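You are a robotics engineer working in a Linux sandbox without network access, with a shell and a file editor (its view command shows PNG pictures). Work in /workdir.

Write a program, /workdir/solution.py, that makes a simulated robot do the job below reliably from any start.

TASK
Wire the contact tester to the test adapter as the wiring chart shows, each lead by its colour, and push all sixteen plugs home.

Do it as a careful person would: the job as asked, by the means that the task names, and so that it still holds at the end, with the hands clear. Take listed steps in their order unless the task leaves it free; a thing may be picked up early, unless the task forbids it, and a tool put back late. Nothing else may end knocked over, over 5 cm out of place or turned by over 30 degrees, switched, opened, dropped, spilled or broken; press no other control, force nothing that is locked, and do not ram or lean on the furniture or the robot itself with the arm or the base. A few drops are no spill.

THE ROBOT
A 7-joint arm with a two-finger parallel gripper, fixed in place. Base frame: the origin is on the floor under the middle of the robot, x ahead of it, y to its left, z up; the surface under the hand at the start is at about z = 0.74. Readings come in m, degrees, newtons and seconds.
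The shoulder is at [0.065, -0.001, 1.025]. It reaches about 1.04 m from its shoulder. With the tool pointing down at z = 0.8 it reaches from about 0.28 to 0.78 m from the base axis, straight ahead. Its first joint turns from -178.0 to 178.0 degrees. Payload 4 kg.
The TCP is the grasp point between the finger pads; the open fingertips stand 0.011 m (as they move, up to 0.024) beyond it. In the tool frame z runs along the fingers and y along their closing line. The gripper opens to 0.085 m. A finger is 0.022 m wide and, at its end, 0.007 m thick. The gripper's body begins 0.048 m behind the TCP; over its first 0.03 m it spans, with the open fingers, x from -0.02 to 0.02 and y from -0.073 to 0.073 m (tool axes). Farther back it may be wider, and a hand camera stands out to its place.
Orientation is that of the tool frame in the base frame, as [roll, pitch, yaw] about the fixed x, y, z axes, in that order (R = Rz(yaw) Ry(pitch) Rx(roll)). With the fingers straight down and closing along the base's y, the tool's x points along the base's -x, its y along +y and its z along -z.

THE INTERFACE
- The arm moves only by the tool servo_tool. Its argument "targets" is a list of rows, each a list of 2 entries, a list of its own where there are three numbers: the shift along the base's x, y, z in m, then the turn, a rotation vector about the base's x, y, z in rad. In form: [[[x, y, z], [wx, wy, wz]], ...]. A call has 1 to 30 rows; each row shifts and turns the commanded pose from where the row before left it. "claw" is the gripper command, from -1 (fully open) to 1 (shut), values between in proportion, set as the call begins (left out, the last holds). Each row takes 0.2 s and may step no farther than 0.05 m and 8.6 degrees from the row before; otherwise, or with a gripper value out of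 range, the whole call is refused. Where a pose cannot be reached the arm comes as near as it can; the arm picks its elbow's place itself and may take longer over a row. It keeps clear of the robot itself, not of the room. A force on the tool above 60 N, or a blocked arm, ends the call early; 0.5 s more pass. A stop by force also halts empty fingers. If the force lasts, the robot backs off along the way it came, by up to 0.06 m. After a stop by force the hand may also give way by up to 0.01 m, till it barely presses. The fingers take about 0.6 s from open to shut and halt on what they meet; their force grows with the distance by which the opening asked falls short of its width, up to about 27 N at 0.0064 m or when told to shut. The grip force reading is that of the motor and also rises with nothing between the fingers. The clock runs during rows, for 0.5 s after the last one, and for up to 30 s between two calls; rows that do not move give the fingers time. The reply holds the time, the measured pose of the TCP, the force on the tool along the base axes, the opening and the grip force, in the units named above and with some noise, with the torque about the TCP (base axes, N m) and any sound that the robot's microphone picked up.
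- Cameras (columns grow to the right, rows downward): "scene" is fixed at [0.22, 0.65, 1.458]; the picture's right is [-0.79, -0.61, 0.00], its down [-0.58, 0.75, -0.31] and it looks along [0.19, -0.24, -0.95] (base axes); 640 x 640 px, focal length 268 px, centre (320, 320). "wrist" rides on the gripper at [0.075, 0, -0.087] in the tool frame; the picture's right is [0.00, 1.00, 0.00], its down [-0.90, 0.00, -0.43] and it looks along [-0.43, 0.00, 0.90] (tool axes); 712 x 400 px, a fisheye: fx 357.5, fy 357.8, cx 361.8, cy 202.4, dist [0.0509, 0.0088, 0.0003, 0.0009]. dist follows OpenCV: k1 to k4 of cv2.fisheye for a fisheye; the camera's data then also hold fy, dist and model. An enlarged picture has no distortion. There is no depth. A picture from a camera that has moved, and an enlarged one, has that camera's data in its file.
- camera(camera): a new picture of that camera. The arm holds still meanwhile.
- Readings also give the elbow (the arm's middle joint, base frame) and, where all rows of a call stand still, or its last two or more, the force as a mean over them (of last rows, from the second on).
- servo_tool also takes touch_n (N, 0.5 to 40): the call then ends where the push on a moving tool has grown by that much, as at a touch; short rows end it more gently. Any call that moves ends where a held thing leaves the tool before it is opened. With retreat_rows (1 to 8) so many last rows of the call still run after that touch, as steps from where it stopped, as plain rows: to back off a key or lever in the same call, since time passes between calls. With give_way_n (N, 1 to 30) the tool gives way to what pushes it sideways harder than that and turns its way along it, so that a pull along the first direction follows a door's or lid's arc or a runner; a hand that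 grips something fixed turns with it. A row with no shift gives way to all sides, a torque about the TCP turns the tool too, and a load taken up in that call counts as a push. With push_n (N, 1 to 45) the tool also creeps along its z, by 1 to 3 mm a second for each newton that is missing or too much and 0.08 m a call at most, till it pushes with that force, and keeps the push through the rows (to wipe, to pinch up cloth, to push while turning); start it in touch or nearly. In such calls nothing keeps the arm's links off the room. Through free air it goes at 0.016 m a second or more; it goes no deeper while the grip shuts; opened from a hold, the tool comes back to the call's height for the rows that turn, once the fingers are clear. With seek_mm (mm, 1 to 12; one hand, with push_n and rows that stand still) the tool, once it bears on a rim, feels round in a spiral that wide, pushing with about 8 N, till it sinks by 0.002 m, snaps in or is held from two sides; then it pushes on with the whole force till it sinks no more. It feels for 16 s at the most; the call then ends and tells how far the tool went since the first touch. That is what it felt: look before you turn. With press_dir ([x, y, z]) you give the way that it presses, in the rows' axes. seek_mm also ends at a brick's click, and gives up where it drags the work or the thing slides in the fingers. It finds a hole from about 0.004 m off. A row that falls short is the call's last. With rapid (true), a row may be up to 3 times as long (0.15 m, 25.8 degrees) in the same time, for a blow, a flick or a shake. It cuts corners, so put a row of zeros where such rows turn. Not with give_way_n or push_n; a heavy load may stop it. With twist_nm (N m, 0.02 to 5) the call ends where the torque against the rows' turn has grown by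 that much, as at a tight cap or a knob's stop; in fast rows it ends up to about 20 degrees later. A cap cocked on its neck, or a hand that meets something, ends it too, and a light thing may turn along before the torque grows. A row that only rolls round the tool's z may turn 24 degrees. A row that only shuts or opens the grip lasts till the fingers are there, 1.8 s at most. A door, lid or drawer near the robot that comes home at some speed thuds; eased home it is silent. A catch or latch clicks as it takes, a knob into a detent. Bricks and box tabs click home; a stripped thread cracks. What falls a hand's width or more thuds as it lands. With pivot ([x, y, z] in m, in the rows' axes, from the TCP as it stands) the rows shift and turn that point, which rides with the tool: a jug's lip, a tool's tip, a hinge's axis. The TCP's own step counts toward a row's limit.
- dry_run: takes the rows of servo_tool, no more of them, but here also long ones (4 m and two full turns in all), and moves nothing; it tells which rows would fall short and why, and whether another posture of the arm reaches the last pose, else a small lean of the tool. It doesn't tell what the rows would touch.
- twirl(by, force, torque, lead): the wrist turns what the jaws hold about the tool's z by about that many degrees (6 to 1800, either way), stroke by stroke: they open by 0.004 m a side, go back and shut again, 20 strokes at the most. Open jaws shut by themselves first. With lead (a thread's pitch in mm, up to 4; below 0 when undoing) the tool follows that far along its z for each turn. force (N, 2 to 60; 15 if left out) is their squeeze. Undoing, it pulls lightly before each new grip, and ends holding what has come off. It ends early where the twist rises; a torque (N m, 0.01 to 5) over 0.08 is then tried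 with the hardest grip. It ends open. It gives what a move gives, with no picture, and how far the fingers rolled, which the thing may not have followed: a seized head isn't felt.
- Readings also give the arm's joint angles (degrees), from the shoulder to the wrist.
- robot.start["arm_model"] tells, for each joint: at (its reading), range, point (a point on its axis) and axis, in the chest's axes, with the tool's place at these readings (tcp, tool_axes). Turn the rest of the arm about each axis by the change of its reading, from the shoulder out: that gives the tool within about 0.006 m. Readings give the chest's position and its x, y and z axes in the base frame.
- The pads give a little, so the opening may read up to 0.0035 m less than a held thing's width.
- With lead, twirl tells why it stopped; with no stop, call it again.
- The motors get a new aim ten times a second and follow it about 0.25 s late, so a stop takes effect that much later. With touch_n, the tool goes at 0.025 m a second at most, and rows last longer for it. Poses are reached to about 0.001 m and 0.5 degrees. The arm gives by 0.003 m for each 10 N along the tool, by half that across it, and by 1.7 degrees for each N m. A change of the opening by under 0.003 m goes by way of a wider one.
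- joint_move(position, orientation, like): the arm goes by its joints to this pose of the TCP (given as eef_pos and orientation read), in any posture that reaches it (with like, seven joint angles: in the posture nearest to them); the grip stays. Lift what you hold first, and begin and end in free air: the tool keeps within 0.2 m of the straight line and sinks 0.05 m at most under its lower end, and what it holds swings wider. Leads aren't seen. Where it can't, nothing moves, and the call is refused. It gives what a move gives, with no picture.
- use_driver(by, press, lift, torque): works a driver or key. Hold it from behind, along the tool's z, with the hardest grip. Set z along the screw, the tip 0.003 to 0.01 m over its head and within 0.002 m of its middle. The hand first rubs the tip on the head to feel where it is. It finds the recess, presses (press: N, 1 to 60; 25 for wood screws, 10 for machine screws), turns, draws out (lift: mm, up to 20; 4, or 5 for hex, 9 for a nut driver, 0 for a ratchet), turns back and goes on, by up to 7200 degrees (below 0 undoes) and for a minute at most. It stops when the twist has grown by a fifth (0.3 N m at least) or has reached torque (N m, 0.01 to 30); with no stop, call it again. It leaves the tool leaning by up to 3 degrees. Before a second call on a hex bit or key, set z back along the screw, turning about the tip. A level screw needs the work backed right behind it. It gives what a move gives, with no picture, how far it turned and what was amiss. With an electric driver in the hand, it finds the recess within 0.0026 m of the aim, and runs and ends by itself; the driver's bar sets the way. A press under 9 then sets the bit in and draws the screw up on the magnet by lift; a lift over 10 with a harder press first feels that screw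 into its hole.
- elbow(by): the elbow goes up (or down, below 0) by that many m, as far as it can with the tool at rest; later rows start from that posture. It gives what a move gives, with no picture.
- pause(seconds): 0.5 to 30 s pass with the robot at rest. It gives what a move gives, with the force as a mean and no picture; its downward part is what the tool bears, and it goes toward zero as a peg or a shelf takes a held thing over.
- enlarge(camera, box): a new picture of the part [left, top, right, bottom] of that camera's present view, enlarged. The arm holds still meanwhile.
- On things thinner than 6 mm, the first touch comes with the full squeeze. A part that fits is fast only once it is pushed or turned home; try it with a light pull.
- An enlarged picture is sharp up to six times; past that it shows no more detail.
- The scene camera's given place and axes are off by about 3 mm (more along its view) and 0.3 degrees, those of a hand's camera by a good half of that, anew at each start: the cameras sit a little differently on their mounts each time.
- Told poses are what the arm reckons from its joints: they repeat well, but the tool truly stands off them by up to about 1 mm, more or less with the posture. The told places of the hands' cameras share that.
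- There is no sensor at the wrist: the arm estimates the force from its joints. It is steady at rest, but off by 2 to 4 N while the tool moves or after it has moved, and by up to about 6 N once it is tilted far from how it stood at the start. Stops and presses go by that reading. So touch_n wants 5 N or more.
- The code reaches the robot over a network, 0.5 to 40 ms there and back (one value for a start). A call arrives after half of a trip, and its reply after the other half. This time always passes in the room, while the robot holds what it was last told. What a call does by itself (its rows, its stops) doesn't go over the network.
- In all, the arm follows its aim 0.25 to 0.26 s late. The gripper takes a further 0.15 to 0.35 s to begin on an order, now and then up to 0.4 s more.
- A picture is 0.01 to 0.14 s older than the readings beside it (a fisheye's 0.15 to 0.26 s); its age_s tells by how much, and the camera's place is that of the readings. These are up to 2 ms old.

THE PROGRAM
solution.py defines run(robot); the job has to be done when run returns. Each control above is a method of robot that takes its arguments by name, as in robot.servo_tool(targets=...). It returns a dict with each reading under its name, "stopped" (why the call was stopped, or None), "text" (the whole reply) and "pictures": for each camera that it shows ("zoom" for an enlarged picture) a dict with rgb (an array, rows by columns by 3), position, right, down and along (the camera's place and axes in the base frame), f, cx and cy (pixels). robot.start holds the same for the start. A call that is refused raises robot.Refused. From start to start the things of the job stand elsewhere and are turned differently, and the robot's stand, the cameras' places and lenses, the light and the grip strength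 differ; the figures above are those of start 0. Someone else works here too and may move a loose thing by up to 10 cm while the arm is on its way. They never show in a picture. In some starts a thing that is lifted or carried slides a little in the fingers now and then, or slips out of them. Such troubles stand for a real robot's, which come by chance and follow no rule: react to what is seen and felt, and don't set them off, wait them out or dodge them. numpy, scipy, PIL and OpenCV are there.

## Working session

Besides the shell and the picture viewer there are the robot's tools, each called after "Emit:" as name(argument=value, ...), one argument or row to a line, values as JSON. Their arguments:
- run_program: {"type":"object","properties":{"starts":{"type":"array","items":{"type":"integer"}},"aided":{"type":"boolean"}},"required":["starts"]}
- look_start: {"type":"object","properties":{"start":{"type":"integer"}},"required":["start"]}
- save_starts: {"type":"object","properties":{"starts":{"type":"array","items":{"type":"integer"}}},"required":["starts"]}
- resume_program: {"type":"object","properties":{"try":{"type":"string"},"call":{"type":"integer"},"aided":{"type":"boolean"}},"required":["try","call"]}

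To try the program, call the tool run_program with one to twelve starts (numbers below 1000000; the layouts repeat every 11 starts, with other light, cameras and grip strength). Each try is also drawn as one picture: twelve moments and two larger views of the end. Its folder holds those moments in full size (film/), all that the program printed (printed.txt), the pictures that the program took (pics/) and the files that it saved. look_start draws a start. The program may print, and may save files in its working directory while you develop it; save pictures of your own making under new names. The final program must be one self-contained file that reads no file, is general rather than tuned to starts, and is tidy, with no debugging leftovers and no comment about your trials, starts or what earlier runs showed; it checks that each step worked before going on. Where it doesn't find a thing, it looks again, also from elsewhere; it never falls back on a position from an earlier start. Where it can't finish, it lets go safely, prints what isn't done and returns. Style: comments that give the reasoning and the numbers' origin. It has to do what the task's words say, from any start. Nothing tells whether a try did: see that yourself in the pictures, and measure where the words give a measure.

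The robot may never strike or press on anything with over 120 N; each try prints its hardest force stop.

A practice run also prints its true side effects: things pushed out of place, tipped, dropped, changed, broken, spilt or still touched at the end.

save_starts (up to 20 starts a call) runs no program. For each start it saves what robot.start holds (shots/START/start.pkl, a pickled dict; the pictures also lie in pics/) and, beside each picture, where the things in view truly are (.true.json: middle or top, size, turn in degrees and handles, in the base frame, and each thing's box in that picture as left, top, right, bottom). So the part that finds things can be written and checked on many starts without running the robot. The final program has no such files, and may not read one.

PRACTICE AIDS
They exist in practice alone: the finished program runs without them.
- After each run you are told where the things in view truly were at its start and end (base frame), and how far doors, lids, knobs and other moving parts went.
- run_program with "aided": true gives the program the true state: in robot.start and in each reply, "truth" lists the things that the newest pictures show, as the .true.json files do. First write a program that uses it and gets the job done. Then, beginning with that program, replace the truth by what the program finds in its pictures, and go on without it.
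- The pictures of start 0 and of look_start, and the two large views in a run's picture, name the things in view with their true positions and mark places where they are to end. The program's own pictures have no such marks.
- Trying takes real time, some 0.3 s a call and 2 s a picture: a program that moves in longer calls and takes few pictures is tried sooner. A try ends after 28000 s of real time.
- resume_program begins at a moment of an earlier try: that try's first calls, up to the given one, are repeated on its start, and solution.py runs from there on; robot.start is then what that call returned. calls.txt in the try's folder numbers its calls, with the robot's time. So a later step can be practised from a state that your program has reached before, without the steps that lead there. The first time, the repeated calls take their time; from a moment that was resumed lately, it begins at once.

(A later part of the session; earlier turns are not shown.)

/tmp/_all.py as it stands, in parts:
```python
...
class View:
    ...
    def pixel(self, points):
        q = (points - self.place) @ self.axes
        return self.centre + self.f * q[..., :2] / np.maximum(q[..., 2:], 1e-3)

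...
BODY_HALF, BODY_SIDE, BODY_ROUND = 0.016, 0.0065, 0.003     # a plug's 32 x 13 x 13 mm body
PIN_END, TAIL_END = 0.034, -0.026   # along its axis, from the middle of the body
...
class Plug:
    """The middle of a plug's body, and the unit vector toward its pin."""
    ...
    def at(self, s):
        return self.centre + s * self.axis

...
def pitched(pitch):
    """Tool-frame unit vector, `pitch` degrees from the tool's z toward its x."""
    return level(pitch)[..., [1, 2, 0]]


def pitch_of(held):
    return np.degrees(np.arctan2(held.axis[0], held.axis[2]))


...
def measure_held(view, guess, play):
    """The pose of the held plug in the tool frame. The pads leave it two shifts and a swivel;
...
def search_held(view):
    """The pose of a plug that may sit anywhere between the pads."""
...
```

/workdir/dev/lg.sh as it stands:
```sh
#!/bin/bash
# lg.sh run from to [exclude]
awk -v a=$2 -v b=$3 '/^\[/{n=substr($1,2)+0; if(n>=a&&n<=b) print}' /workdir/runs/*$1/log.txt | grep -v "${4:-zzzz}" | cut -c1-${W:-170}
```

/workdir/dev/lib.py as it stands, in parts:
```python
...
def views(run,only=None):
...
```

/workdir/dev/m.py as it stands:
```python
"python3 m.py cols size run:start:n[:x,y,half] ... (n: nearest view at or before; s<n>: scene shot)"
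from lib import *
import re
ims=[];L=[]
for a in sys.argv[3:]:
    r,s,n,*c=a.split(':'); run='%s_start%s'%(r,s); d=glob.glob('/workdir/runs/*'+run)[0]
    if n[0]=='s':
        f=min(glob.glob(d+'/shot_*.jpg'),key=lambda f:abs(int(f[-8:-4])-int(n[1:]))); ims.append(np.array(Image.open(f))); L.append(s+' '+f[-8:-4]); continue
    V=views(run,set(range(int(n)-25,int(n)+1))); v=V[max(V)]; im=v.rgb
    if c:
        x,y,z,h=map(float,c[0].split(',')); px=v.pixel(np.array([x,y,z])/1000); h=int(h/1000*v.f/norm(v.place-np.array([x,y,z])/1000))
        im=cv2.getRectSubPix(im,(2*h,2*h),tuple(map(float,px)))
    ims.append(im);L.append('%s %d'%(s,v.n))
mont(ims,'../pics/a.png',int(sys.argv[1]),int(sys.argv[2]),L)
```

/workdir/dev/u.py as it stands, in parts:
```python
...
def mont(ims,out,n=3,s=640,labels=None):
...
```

View /workdir/pics/a.png

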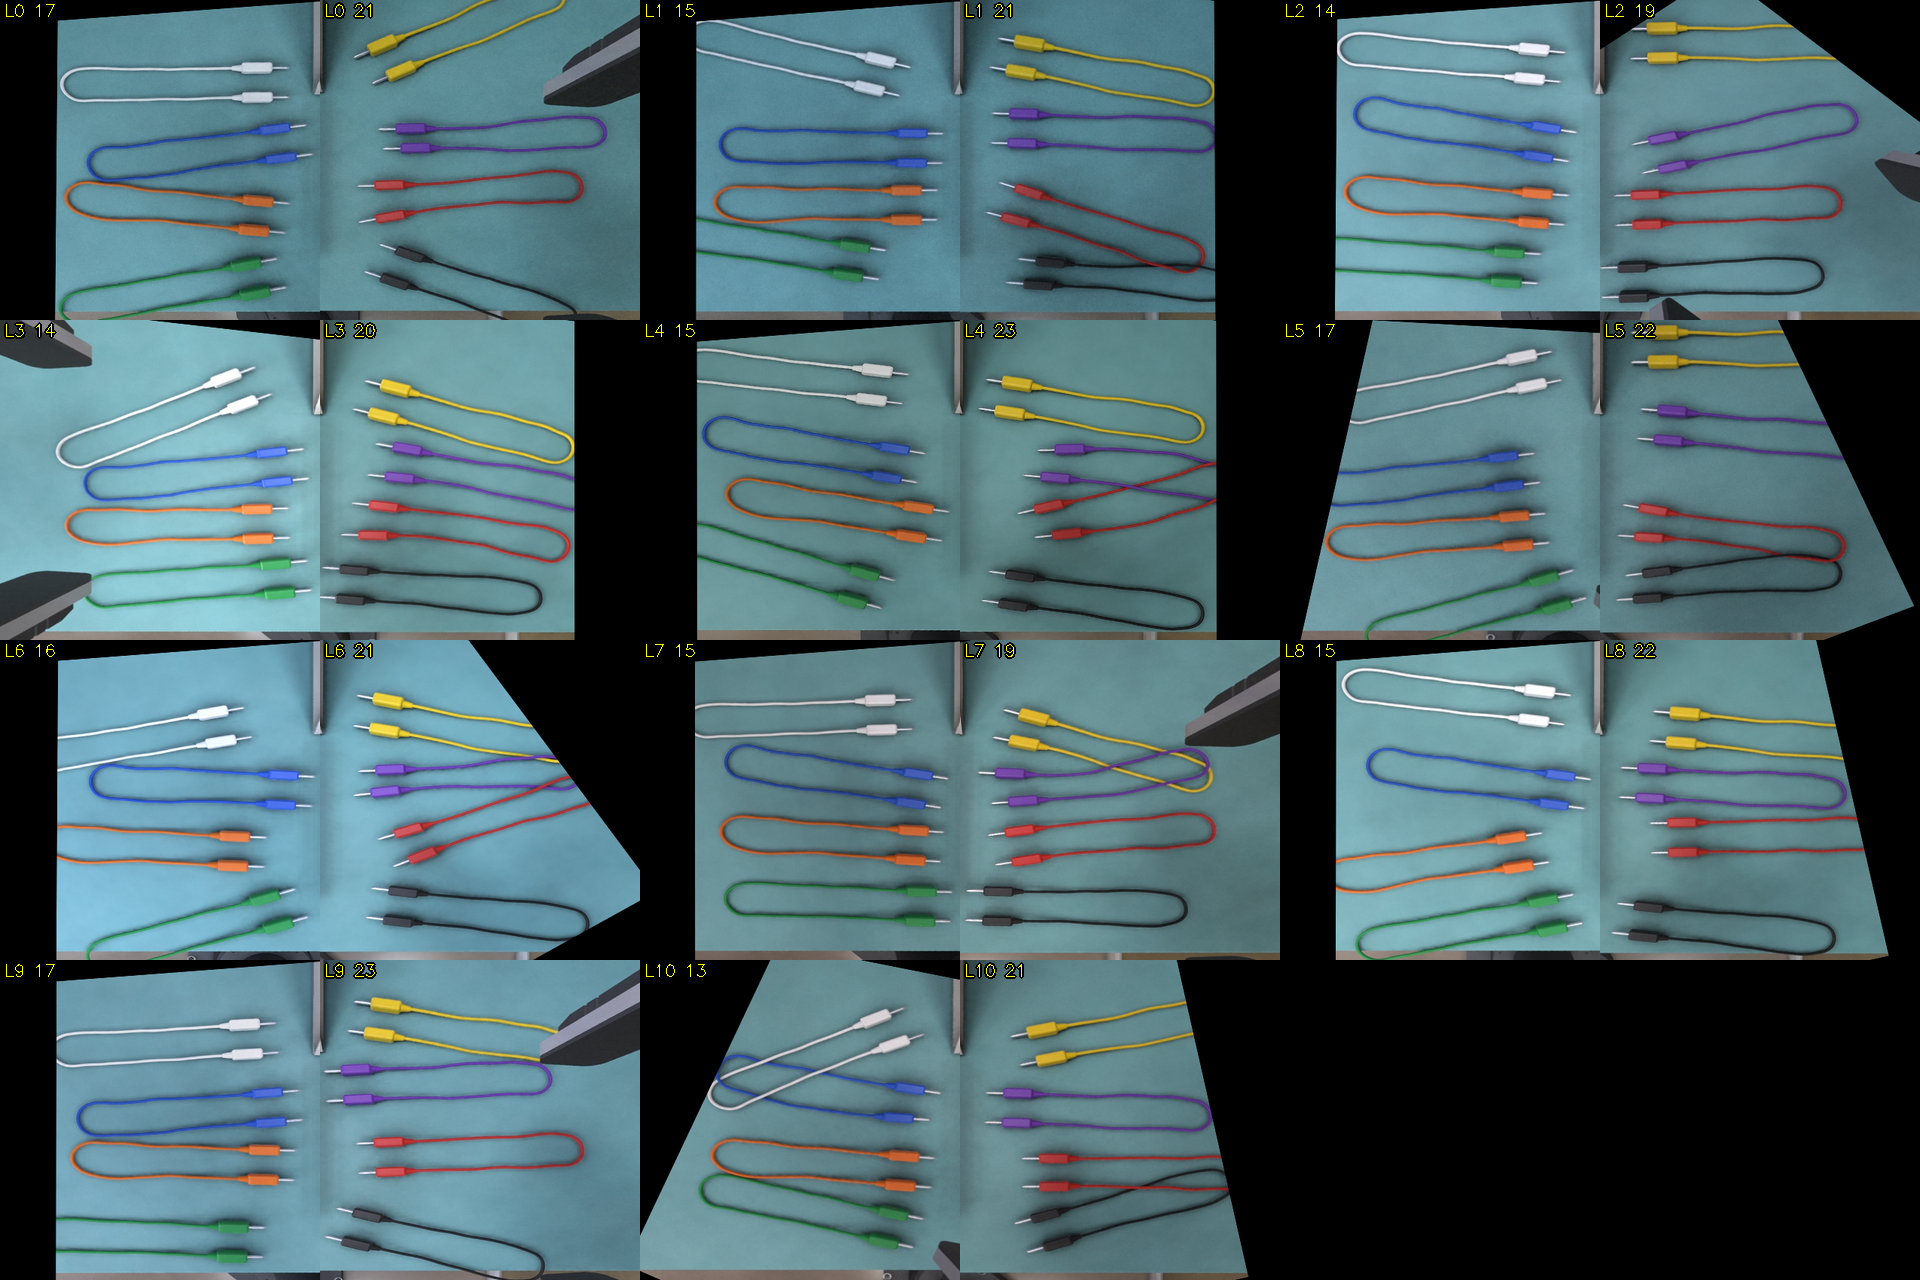

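```bash
cd /workdir/dev; W=190 ./lg.sh 024_start34 108 150 'sharp\|stance' | head -30; echo; W=230 ./lg.sh 024_start40 758 850 'survey\|inspect'
```

```text
[112 242/298] yellow x [Plug([444.5 178.    6.5] h167 up0 s0.95), Plug([435.6 139.2   6.5] h167 up0 s0.94)]
[112 242/298]   grasp Plug([444.5 178.    6.5] h167 up0 s0.95) pitch 55 skew 40 lean -10 lift 0.002 ease 0.2697 cost 12.0241
[112 242/298]   grasp Plug([435.6 139.2   6.5] h167 up0 s0.94) pitch 90 skew 0 lean -10 lift 0.002 ease 0.0627 cost 7.6453
[112 242/298] ROUTE tight -0.2433
[114 249/301] SHORT [0.4336 0.1316 0.1597] [0.4347 0.1355 0.0827] [ 15.4  75.6 -15.5   1.1  12.9  93.3 102.8]
[114 249/301] TROUBLE the arm didn't get there (it fell short)
[117 254/305] survey [ 0.45 -0.01  0.  ] 0.0 75.0 0.9753
[122 262/312] yellow x [Plug([444.7 177.8   6.5] h167 up0 s0.94), Plug([435.8 138.7   6.5] h167 up0 s0.94)]
[122 262/312]   grasp Plug([444.7 177.8   6.5] h167 up0 s0.94) pitch 55 skew 40 lean -10 lift 0.002 ease 0.2819 cost 11.9875
[122 262/312]   grasp Plug([435.8 138.7   6.5] h167 up0 s0.94) pitch 90 skew 0 lean -10 lift 0.002 ease 0.068 cost 7.6292
[122 262/312] ROUTE tight -0.2381
[124 270/317] SHORT [0.4346 0.1305 0.1603] [0.4349 0.1351 0.0827] [ 15.3  75.1  -8.9   2.1   6.4  93.  102.9]
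[124 270/317] TROUBLE the arm didn't get there (it fell short)
[127 275/320] survey [ 0.45 -0.01  0.  ] 0.0 75.0 0.9769
[133 284/328] yellow x [Plug([444.5 178.1   6.5] h167 up0 s0.94), Plug([435.6 139.1   6.5] h167 up0 s0.94)]
[133 284/328]   grasp Plug([444.5 178.1   6.5] h167 up0 s0.94) pitch 55 skew 40 lean -10 lift 0.002 ease 0.2669 cost 12.0326
[133 284/328]   grasp Plug([435.6 139.1   6.5] h167 up0 s0.94) pitch 90 skew 0 lean -10 lift 0.002 ease 0.0617 cost 7.6481
[133 284/328] ROUTE tight -0.2442
[135 292/334] SHORT [0.4341 0.1317 0.1625] [0.4348 0.1355 0.0827] [ 15.7  74.7  10.    1.8 -12.4  93.5 103.2]
[135 292/334] TROUBLE the arm didn't get there (it fell short)
[138 297/338] survey [ 0.45 -0.01  0.  ] 0.0 75.0 0.977
[145 308/345] yellow x [Plug([444.5 177.9   6.5] h167 up0 s0.93), Plug([435.8 138.7   6.5] h167 up0 s0.92)]
[145 308/345]   grasp Plug([444.5 177.9   6.5] h167 up0 s0.93) pitch 55 skew 40 lean -10 lift 0.002 ease 0.2708 cost 12.021
[145 308/345]   grasp Plug([435.8 138.7   6.5] h167 up0 s0.92) pitch 90 skew 0 lean -10 lift 0.002 ease 0.0672 cost 7.6319
[145 308/346] SWEEP [-0.2289 -0.9734  0.    ] 45.0 25 20 -0.016 0.022 5.3167 1984
[150 328/358] survey [ 0.45 -0.01  0.  ] 0.0 75.0 -0.2295

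[758 1725/2746] INSPECT 7
[758 1725/2746]   stance 7 145.0 1.0 1.3724
[762 1732/2767]   press [-0.6  0.5  2. ] [-2.9  0.6  2.7]  True 0.0088
[766 1735/2783]   seat 2.0 0.6691 0.4174 0.6962 [-0.   0.3]
[767 1735/2797] HEARD pop
[767 1737/2797]   unplug 0.0128
[768 1737/2812] STOP stopped in row 8: the force on the tool passed its limit at 60 N (the readings are from after the stop); the commanded pose is now the measured one
[768 1740/2812]   unplugged  [-1.0642 -1.1989  0.8   ] 0.0128
[770 1741/2823]   held [-1.6 -0.1 31.9] 16.3 0.76 moved [2.1 0.6 9.8] 4.4 0.0131 guess -0.0012 0.0 0.0214 11.9
[770 1741/2823]   ring [-0.3  0.2 -0. ]
[774 1746/2841]   peck [-1.  0.  0.] [-0.2  0.  -2.7] [-0.1  0.9  0.7] True
[776 1753/2871]   rake 0.025
[781 1758/2888]   peck [-0.6 -0.4  0. ] [  0.1  -0.1 -12.5] [-0.5  0.5 -2.7] True
[782 1758/2895] HEARD snap
[782 1760/2895]   push -18.6 [ 1.1 -1.7  0.7] snap True 0.0131 42.0
[785 1762/2904]   seat 0.0 0.749 0.749 0.817 [-0.2 -0.3]
[787 1769/2915] RESULT orange 7 home
[787 1769/2915] INSPECT G
[787 1769/2915]   stance G -35.0 1.0 0.9403
[793 1782/2940]   press [-0.   0.5 -0.4] [-1.7 -1.3  4.7]  True 0.0085
[797 1784/2950]   seat 0.25 0.6848 0.6848 0.685 [-1.   0.6]
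[824 1824/3004] INSPECT 5
[824 1824/3004]   stance 5 -175.0 0.9781 0.3948
[830 1837/3019]   press [ 0.2  0.3 -0.2] [0.1 0.1 1.6]  True 0.0088
[834 1840/3025]   seat 0.25 0.6155 0.6155 0.6964 [-0.3 -0.3]
[835 1847/3032] INSPECT G
[835 1847/3032]   stance G -35.0 1.0 0.9403
[841 1860/3049]   press [ 2.1 -0.7 -0.7] [-1.6 -0.6  1.5]  True 0.0101
[845 1863/3058]   seat 0.0 0.6509 0.6509 0.7247 [ 0.4 -0.3]
[850 1877/3075] panel
```

```bash
cd /workdir/dev; python3 m.py 3 500 024:40:559 024:40:567 024:40:600 024:40:766 024:40:790 024:40:850
```

```text
(no output)
```

View /workdir/pics/a.png

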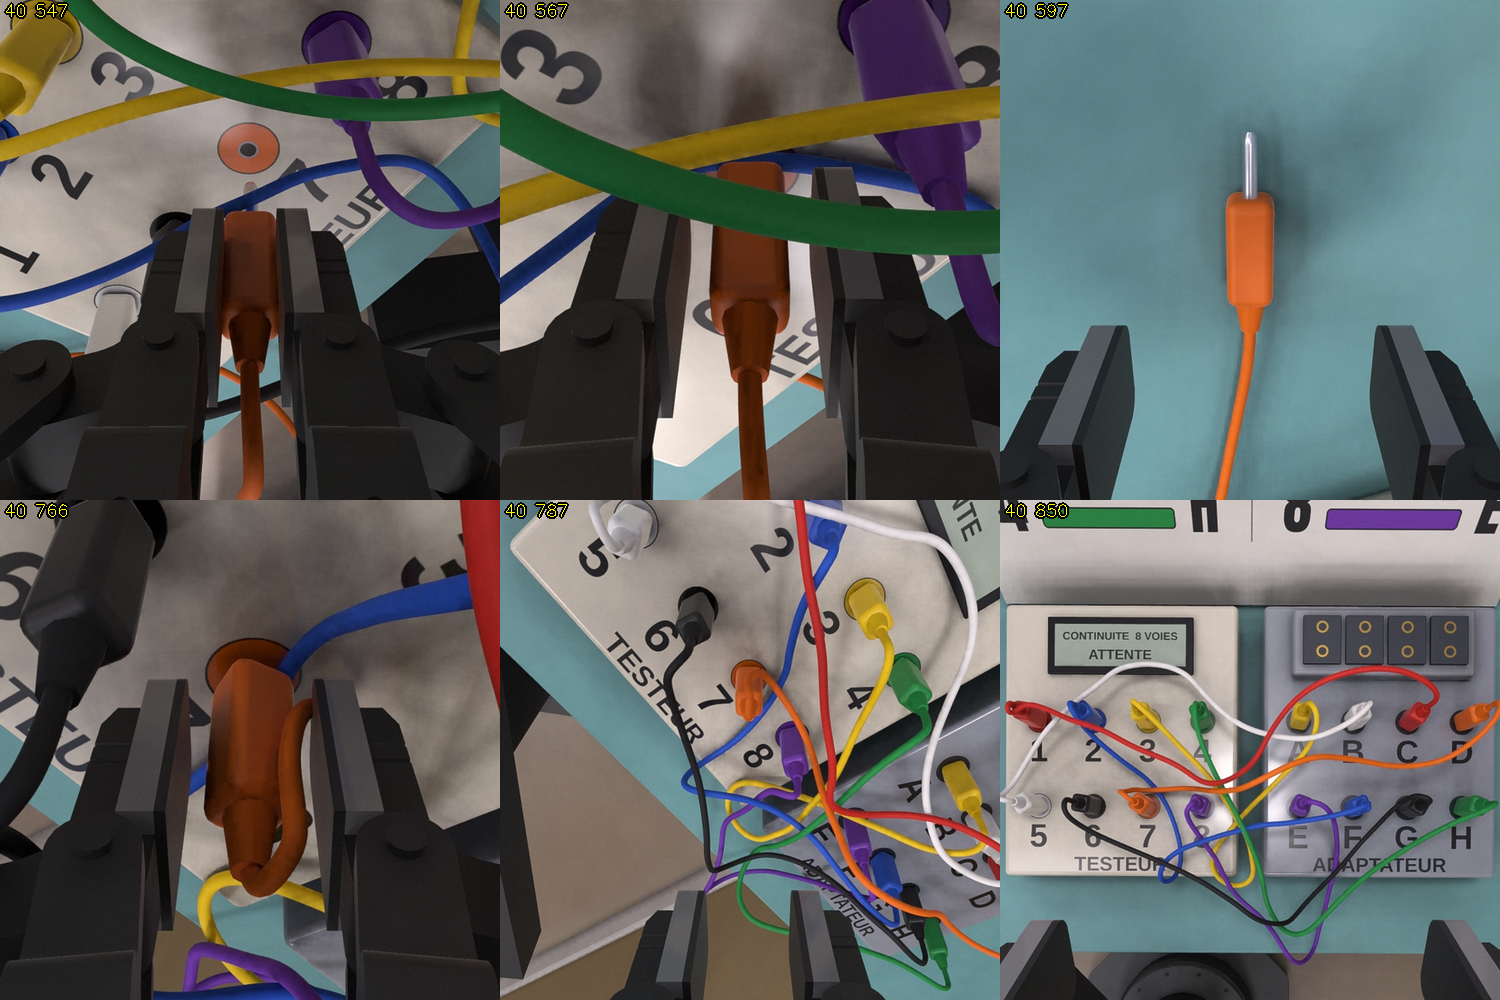

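```bash
cd /workdir/dev; W=170 ./lg.sh 024_start37 250 302 'survey\|stance' ; W=170 ./lg.sh 024_start38 386 425 'survey\|stance'; python3 m.py 4 400 024:37:253 024:37:273 024:37:281 024:38:388 024:38:403 024:38:422 024:41:244 024:39:339
```

```text
[250 561/659] blue x [Plug([-126.7    9.2    6.5] h124 up0 s0.66)]
[250 561/659]   grasp Plug([-126.7    9.2    6.5] h124 up0 s0.66) pitch 90 skew 15 lean 0 lift 0.002 ease 1.0 cost 2.7456
[252 565/662]   sharp Plug([-126.4    8.2   15. ] h124 up-0 s0.64) Plug([-128.2    7.3   10.5] h128 up-5 s0.61)
[252 565/662]   close Plug([-128.2    7.3   10.5] h128 up-5 s0.64) 0.8005
[252 565/662]   grasp Plug([-128.2    7.3   10.5] h128 up-5 s0.64) pitch 90 skew 15 lean 0 lift 0.0 ease 1.0 cost 1.0789
[256 571/665]   gripped 0.018 [-0.0002  0.001  -0.0009] [2.0441 0.3145 0.47  ] [70.5 59.6  1.5 60.9  0.  64.8 -1.7] 30.3
[256 571/665]   swivel 0.044 0.5704 90.0056
[263 608/705]   swivelled [-0.5639  0.0414  0.2115] [ 1.1321  0.4222 -0.3   ] 8.9554 0.018
[266 611/711]   held [20.1 -0.  22.8] -1.5 0.44 moved [18.4 -0.4  0.5] -10.5 0.018 guess -0.0044 0.0 0.0227 8.9554
[272 647/753]   held [19.8 -0.4 21.5] -1.7 0.5 moved [18.  -0.7 -0.8] -10.7 0.018 guess -0.0044 0.0 0.0227 8.9554
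[272 647/753]   ring [ 0.5  0.2 -0. ]
[276 655/765]   peck [-0.7 -0.   0. ] [ -0.1  -0.5 -16.6] [ 2.3 -0.5  1.9] False
[278 656/769]   held [20.5  0.1 21.6] -1.5 0.63 moved [0.8 0.2 0.1] 0.2 0.018 guess 0.0198 -0.0004 0.0215 -1.7
[278 656/769]   ring [ 0.4  0.2 -0. ]
[282 661/779]   peck [ 0.4 -0.4  0. ] [ -0.2  -0.1 -16.7] [1.8 1.1 1.8] False
[284 663/789]   held [20.5  0.3 21.9] -1.7 0.61 moved [-0.1 -0.1  0.2] -0.2 0.018 guess 0.0205 0.0001 0.0216 -1.525
[284 663/789]   ring [ 0.1  0.2 -0. ]
[288 670/801]   peck [-0.5  0.3  0. ] [ -0.5  -0.5 -16.6] [ 2.5 -0.5  0. ] False
[290 672/807]   held [20.6  0.7 21.2] -1.5 0.61 moved [ 0.2 -0.  -0.7] 0.2 0.018 guess 0.0205 0.0003 0.0219 -1.675
[290 672/807]   ring [ 0.1  0.1 -0. ]
[294 679/818]   peck [-0.3  0.3  0. ] [ -0.2  -0.2 -16. ] [ 0.9  1.  -0.3] False
[296 680/822]   held [20.8  0.1 21.1] -1.7 0.62 moved [ 0.   0.2 -0.1] -0.2 0.018 guess 0.0206 0.0007 0.0212 -1.5
[296 680/822]   ring [ 0.2  0.2 -0. ]
[300 686/830]   peck [ 0.7 -0.3  0. ] [ -0.2   0.1 -16.1] [ 1.1 -0.1 -0.1] False
[300 686/830] TROUBLE the pin didn't find its socket
[386 791/881] blue x [Plug([-166.4  -12.5    6.5] h133 up0 s0.66)]
[386 791/882]   grasp Plug([-166.4  -12.5    6.5] h133 up0 s0.66) pitch 90 skew 15 lean 0 lift 0.002 ease 1.0 cost 2.7456
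[388 795/886]   sharp Plug([-165.6  -13.    17. ] h134 up0 s0.71) Plug([-166.7  -14.    14.6] h136 up-14 s0.66)
[388 795/886]   close Plug([-166.7  -14.    14.6] h136 up-14 s0.71) 0.7969
[388 795/886]   grasp Plug([-166.7  -14.    14.6] h136 up-14 s0.71) pitch 65 skew 0 lean 0 lift 0.0 ease 0.9868 cost 1.0896
[392 802/890]   gripped 0.0 [-0.0008  0.0003  0.0055] [-0.6783 -2.8339  4.19  ] [ 57.5  52.3 -13.   78.3   7.7  40.2  21.1] 25.8
[392 802/890] TROUBLE the fingers don't hold the plug's body
[399 816/904] blue x [Plug([-170.9  -12.5    6.5] h132 up0 s0.68)]
[399 816/904]   grasp Plug([-170.9  -12.5    6.5] h132 up0 s0.68) pitch 90 skew 15 lean 0 lift 0.002 ease 1.0 cost 6.4456
[401 820/908]   sharp Plug([-171.1  -13.    14. ] h135 up0 s0.71) Plug([-171.6  -14.     9.6] h136 up-4 s0.63)
[401 820/908]   close Plug([-171.6  -14.     9.6] h136 up-4 s0.71) 0.8449
[401 820/908]   grasp Plug([-171.6  -14.     9.6] h136 up-4 s0.71) pitch 90 skew 15 lean 0 lift 0.0 ease 1.0 cost 4.0789
[405 826/911]   gripped 0.018 [-0.0001 -0.      0.0001] [-1.6703 -0.675   0.09  ] [65.4 61.8 -7.4 56.4  8.7 65.9  3. ] 36.4
[405 826/911]   swivel -0.044 0.5149 89.8432
[412 862/952]   swivelled [ 0.0291 -0.043   0.2845] [-2.0495  0.4997 -0.7   ] 8.0318 0.018
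[415 864/959]   held [4.2 0.2 3.8] 57.5 0.52 moved [ 31.6  -0.1 -35.1] 49.5 0.0177 guess -0.0035 0.0 0.0235 8.0318
[415 864/959]   swivel -0.044 0.0102 57.525
[418 874/969]   swivelled [-23.2418  -3.2521  -3.2939] [-27.0143  -1.2105 -10.3   ] 55.3159 0.0177
[421 876/976]   held [19.7  0.2 23.3] -2.0 0.49 moved [-13.6  -0.3  34. ] -57.3 0.0177 guess 0.0041 0.0002 0.0039 55.3159
```

View /workdir/pics/a.png

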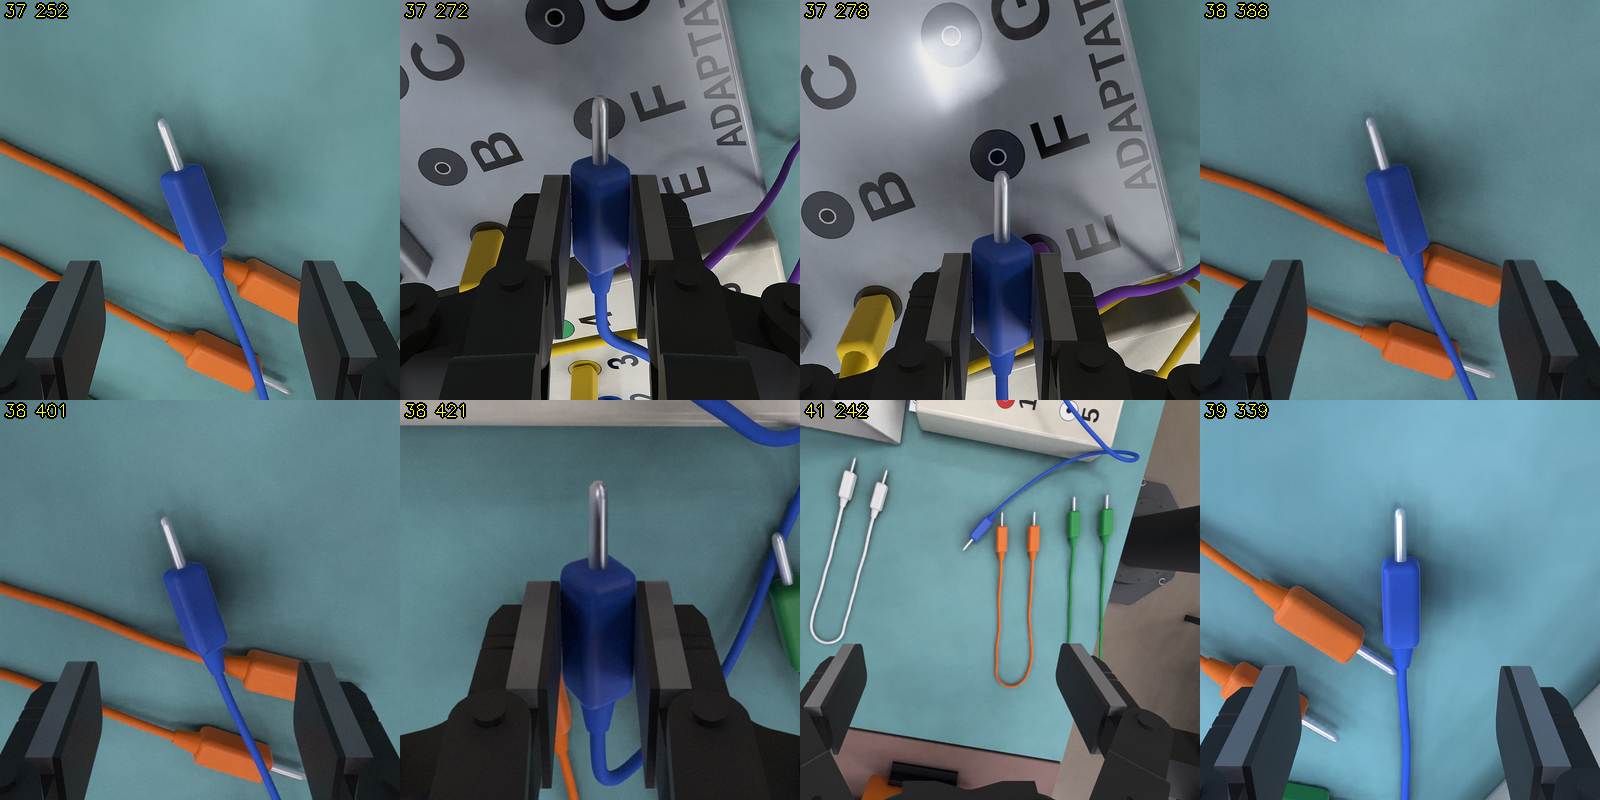

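```bash
cd /workdir/dev; cat > t7.py <<'E'
from lib import *
import lib
V={(37,k):v for k,v in views('024_start37',{266,272,278}).items()}
V.update({(38,k):v for k,v in views('024_start38',{415,421}).items()})
ims=[];L=[]
for k,v in V.items():
    out=[]
    for r in (0.003,0.0025,0.002,0.0015):
        lib.BODY_ROUND=r
        h=max((measure_held(v,Plug(np.array([x,0,z]),pitched(p)),1.0) for x,z,p in [(0,.022,34.),(0.003,.015,45.),(-.003,.024,25.)]),key=score_of)
        out.append((h.score,r,h)); print(k,r,(h.centre*1000).round(1),round(pitch_of(h),1),round(h.score,2))
    h=max(out,key=lambda o:o[0])[2]; p,R=v.tool; im=v.rgb.copy()
    for s in (PIN_END,BODY_HALF,-BODY_HALF,TAIL_END): cv2.circle(im,v.pixel(p+R@h.at(s)).astype(int).tolist(),4,(255,0,0),-1)
    ims.append(im);L.append(str(k))
mont(ims,'../pics/a.png',3,600,L)
E
python3 t7.py
```

```text
(37, 266) 0.003 [ 3.9 -0.2 23.7] 31.2 0.41
(37, 266) 0.0025 [-0.5 -0.2 28. ] 39.2 0.38
(37, 266) 0.002 [ 3.9 -0.1 24. ] 30.9 0.38
(37, 266) 0.0015 [ 2.7 -0.2 25.5] 32.8 0.39
(37, 272) 0.003 [-7.3 -1.5 24.9] 28.1 0.4
(37, 272) 0.0025 [ 0.2  0.2 16.8] 50.0 0.38
(37, 272) 0.002 [-7.5 -1.5 24.2] 23.3 0.38
(37, 272) 0.0015 [-2.5  1.3 15.2] 50.4 0.39
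(37, 278) 0.003 [ 3.1 -0.4 23.8] 33.0 0.46
(37, 278) 0.0025 [ 1.  -0.3 26.8] 35.8 0.42
(37, 278) 0.002 [ 1.4 -0.4 25.9] 35.7 0.44
(37, 278) 0.0015 [-2.9 -0.4 30.6] 44.4 0.45
(38, 415) 0.003 [ 3.7  0.1 23.4] 30.7 0.42
(38, 415) 0.0025 [ 3.2  0.2 23.5] 32.0 0.43
(38, 415) 0.002 [ 1.7  0.1 25.9] 33.7 0.4
(38, 415) 0.0015 [ 7.  -0.1 20.6] 25.2 0.42
(38, 421) 0.003 [ 1.   0.1 25.9] 35.6 0.39
(38, 421) 0.0025 [-0.2  0.1 27.7] 37.5 0.4
(38, 421) 0.002 [-0.8  0.1 28.4] 38.6 0.39
(38, 421) 0.0015 [ 2.8  0.1 24.9] 31.7 0.36
```

View /workdir/pics/a.png

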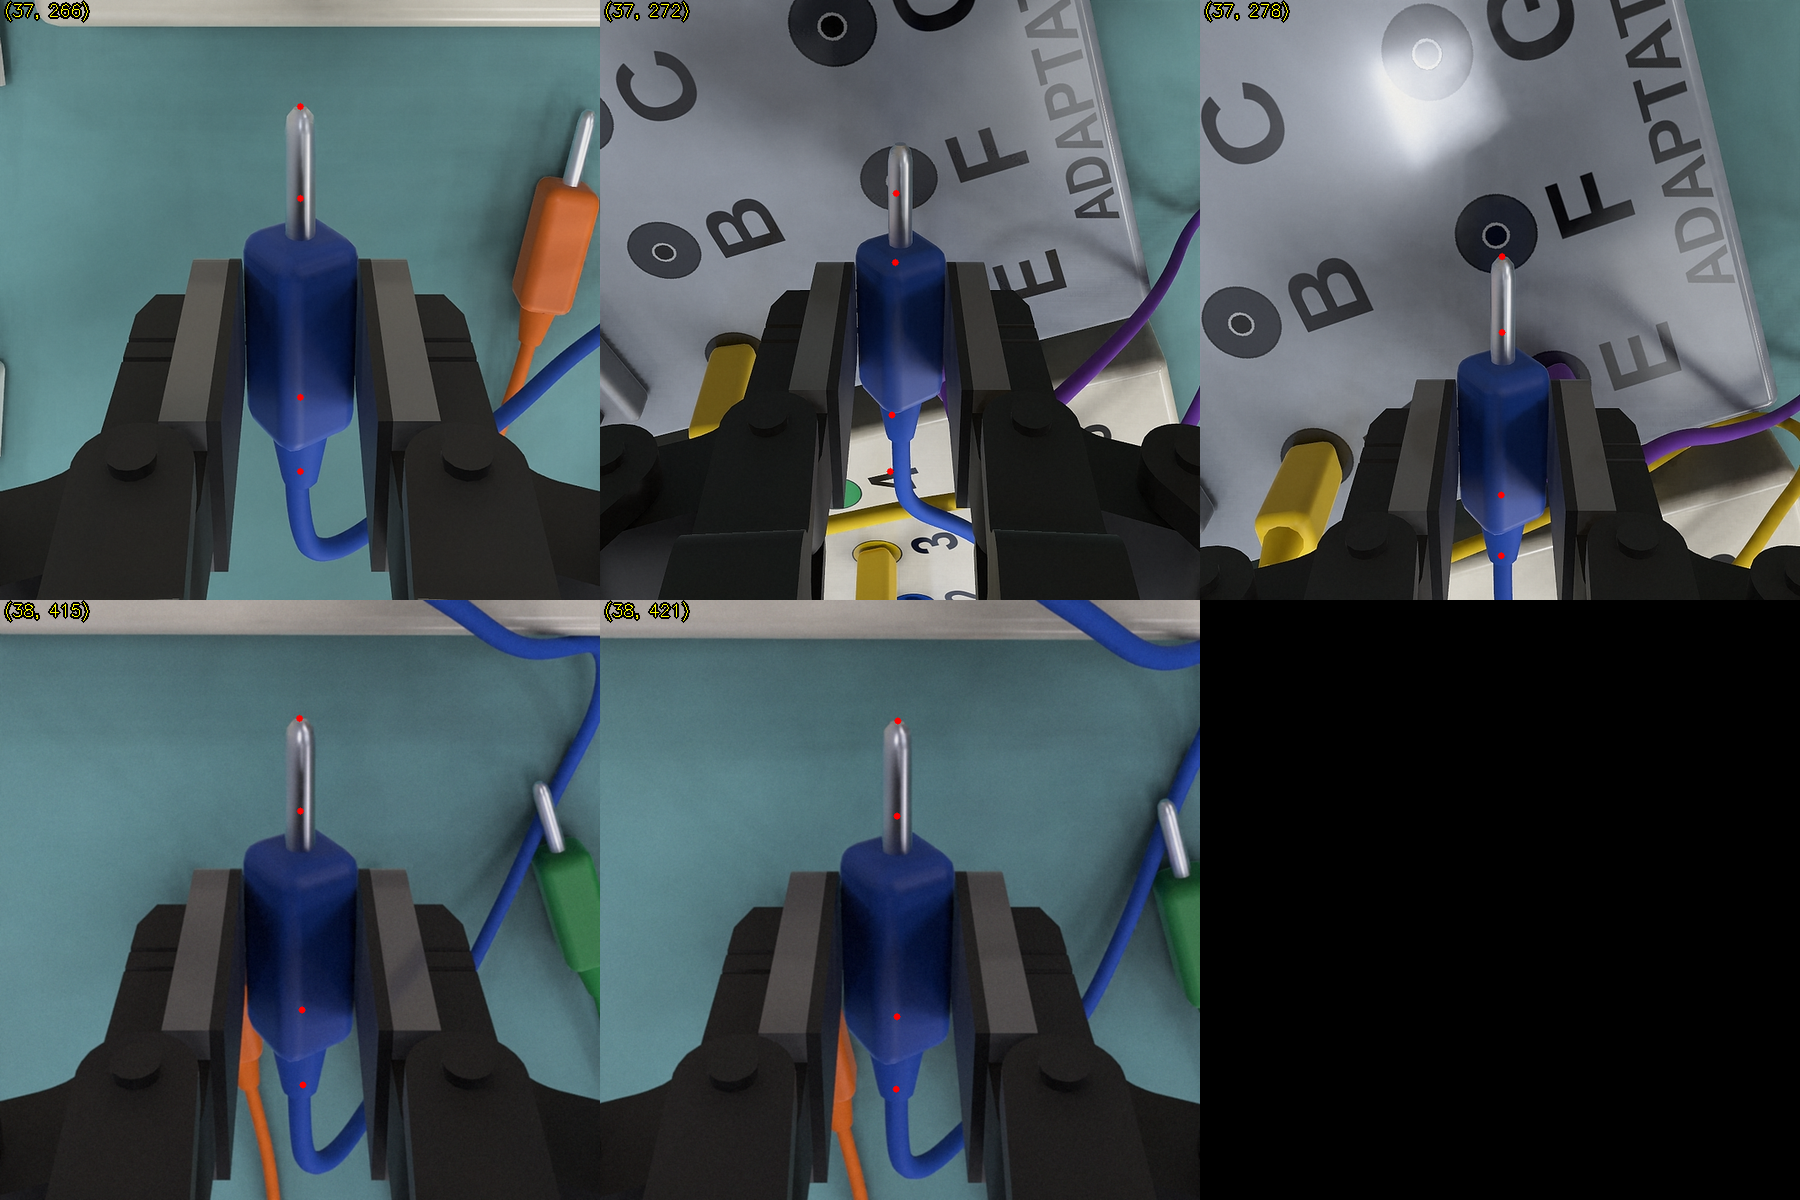

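```bash
cd /workdir/dev; cat > t7.py <<'E'
from lib import *
import lib
V={(37,k):v for k,v in views('024_start37',{266,272,278}).items()}
V.update({(38,k):v for k,v in views('024_start38',{415,421}).items()})
for k,v in V.items():
    for r in (0.003,0.002):
        lib.BODY_ROUND=r
        h=max((measure_held(v,Plug(np.array([x,0,z]),pitched(p)),1.0) for x,z,p in [(0,.018,88.),(0.003,.015,80.),(-.003,.02,95.),(0.002,.02,95.),(-.003,.02,80.)]),key=score_of)
        g=search_held(v)
        print(k,r,(h.centre*1000).round(1),round(pitch_of(h),1),round(h.score,2),'|',(g.centre*1000).round(1),round(pitch_of(g),1),round(g.score,2))
E
python3 t7.py; grep -h " gripped" ../runs/02[34]*/log.txt | awk '{printf "%.0f\n",$4*1000}' | sort -n | uniq -c
```

```text
(37, 266) 0.003 [-2.2 -0.2 22.9] 83.9 0.42 | [20.1 -0.  22.8] -1.5 0.44
(37, 266) 0.002 [ 0.4 -0.1 19.5] 91.4 0.38 | [17.6  0.  27.5] -0.5 0.47
(37, 272) 0.003 [1.4 1.1 8.7] 72.3 0.46 | [19.8 -0.4 21.5] -1.7 0.5
(37, 272) 0.002 [ 1.8 -1.4  7.6] 71.0 0.47 | [15.6 -0.1 30.5] -0.5 0.49
(37, 278) 0.003 [-2.8 -0.2 23.5] 81.9 0.53 | [16.7  0.3 31.7] -1.6 0.64
(37, 278) 0.002 [-2.4 -0.3 22.5] 82.1 0.47 | [15.7  0.2 31.3] 0.5 0.63
(38, 415) 0.003 [ 0.8  0.1 17.4] 91.3 0.46 | [4.2 0.2 3.8] 57.5 0.52
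(38, 415) 0.002 [-2.8  0.1 23.2] 83.6 0.43 | [16.9  0.5 27.6] -0.0 0.5
(38, 421) 0.003 [-2.8  0.2 21.9] 80.3 0.45 | [19.7  0.2 23.3] -2.0 0.49
(38, 421) 0.002 [-0.1  0.1 19.1] 89.8 0.4 | [18.4  0.4 23.4] 0.4 0.52
     16 0
    343 13
     32 14
      5 18
```

```bash
cd /workdir/dev; python3 picks.py 017 023 024 -q | grep 'w1[5-9]' | cut -c1-220; grep -n " gripped 0.01[6-9]" ../runs/02[34]*/log.txt | cut -c1-90;  W=200 ./lg.sh 024_start38 129 133 'survey\|stance'; W=200 ./lg.sh 024_start38 197 200 'survey\|stance'; python3 m.py 4 400 024:38:132 024:38:199 024:36:411 024:36:425 024:36:437 024:36:486 024:37:482 024:39:527
```

```text
887 red [425 0 11] h46 up-20 .91, [412 24 15] h39 up-24 .76 | y25 p55 w17.9 18/.66 !901 SHORT [0.3875 0.0214 0.1898] [ 0.2599 -0.0006  0.1949] [ 15. !901 the arm didn't get there (it fel
250 blue [-126 9 6] h124 .66 | y7 p90 k15 w18.0 -2/.44 -2/.5* -2/.63* -2/.61* -2/.61* -2/.62* !300 the pin didn't find its socket
399 blue [-170 -12 6] h132 .68 | y-14 p90 k15 w18.0 58/.52 -2/.49 -2/.61******** 85/.67 -18/.54 !472 the plug has to be put down and  !479 thud
../runs/023_start27/log.txt:175:[377 610/856]   gripped 0.0181 [0.0004 0.0002 0.0005] [-1.
../runs/024_start33/log.txt:127:[240 516/662]   gripped 0.0182 [ 0.0006 -0.0001 -0.0003] [
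../runs/024_start37/log.txt:130:[256 571/665]   gripped 0.018 [-0.0002  0.001  -0.0009] [2
../runs/024_start38/log.txt:210:[405 826/911]   gripped 0.018 [-0.0001 -0.      0.0001] [-
../runs/024_start40/log.txt:127:[240 515/609]   gripped 0.0184 [ 0.0003 -0.0007 -0.0005] [
[129 258/322] yellow x [Plug([439.  178.8  12. ] h177 up-6 s0.92), Plug([438.8 218.3  11.5] h174 up-13 s0.91)]
[129 258/322]   sharp Plug([439.  178.8  12. ] h177 up-6 s0.92) Plug([438.6 179.   10.7] h-178 up3 s0.74)
[129 258/322]   grasp Plug([438.6 179.   10.7] h-178 up3 s0.92) pitch 90 skew 0 lean -30 lift 0.004 ease 0.0535 cost 12.6728
[129 258/323]   sharp Plug([438.8 218.3  11.5] h174 up-13 s0.91) Plug([438.7 217.9  12.5] h-179 up0 s0.73)
[129 258/323]   grasp Plug([438.7 217.9  12.5] h-179 up0 s0.91) pitch 90 skew 0 lean -40 lift 0.004 ease 0.3878 cost 25.9366
[129 258/323] ROUTE tight -0.1091
[132 266/328]   sharp Plug([437.6 180.5   6.5] h178 up0 s0.50) Plug([438.6 179.2  10.4] h-178 up2 s0.58)
[132 266/328]   close Plug([438.6 179.2  10.4] h-178 up2 s0.50) 0.2262
[132 266/328] TROUBLE the plug is no longer where it was seen
[197 357/412] yellow x [Plug([437.  180.4   6.5] h180 up0 s0.90)]
[199 360/416]   sharp Plug([ 87.  160.5 118.5] h6 up-18 s0.17) Plug([ 88.1 164.2 114.7] h11 up-16 s0.44)
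[199 360/416]   close Plug([ 87.  160.5 118.5] h6 up-18 s0.17) 0.0115
[199 360/416] TROUBLE the plug is no longer where it was seen
```

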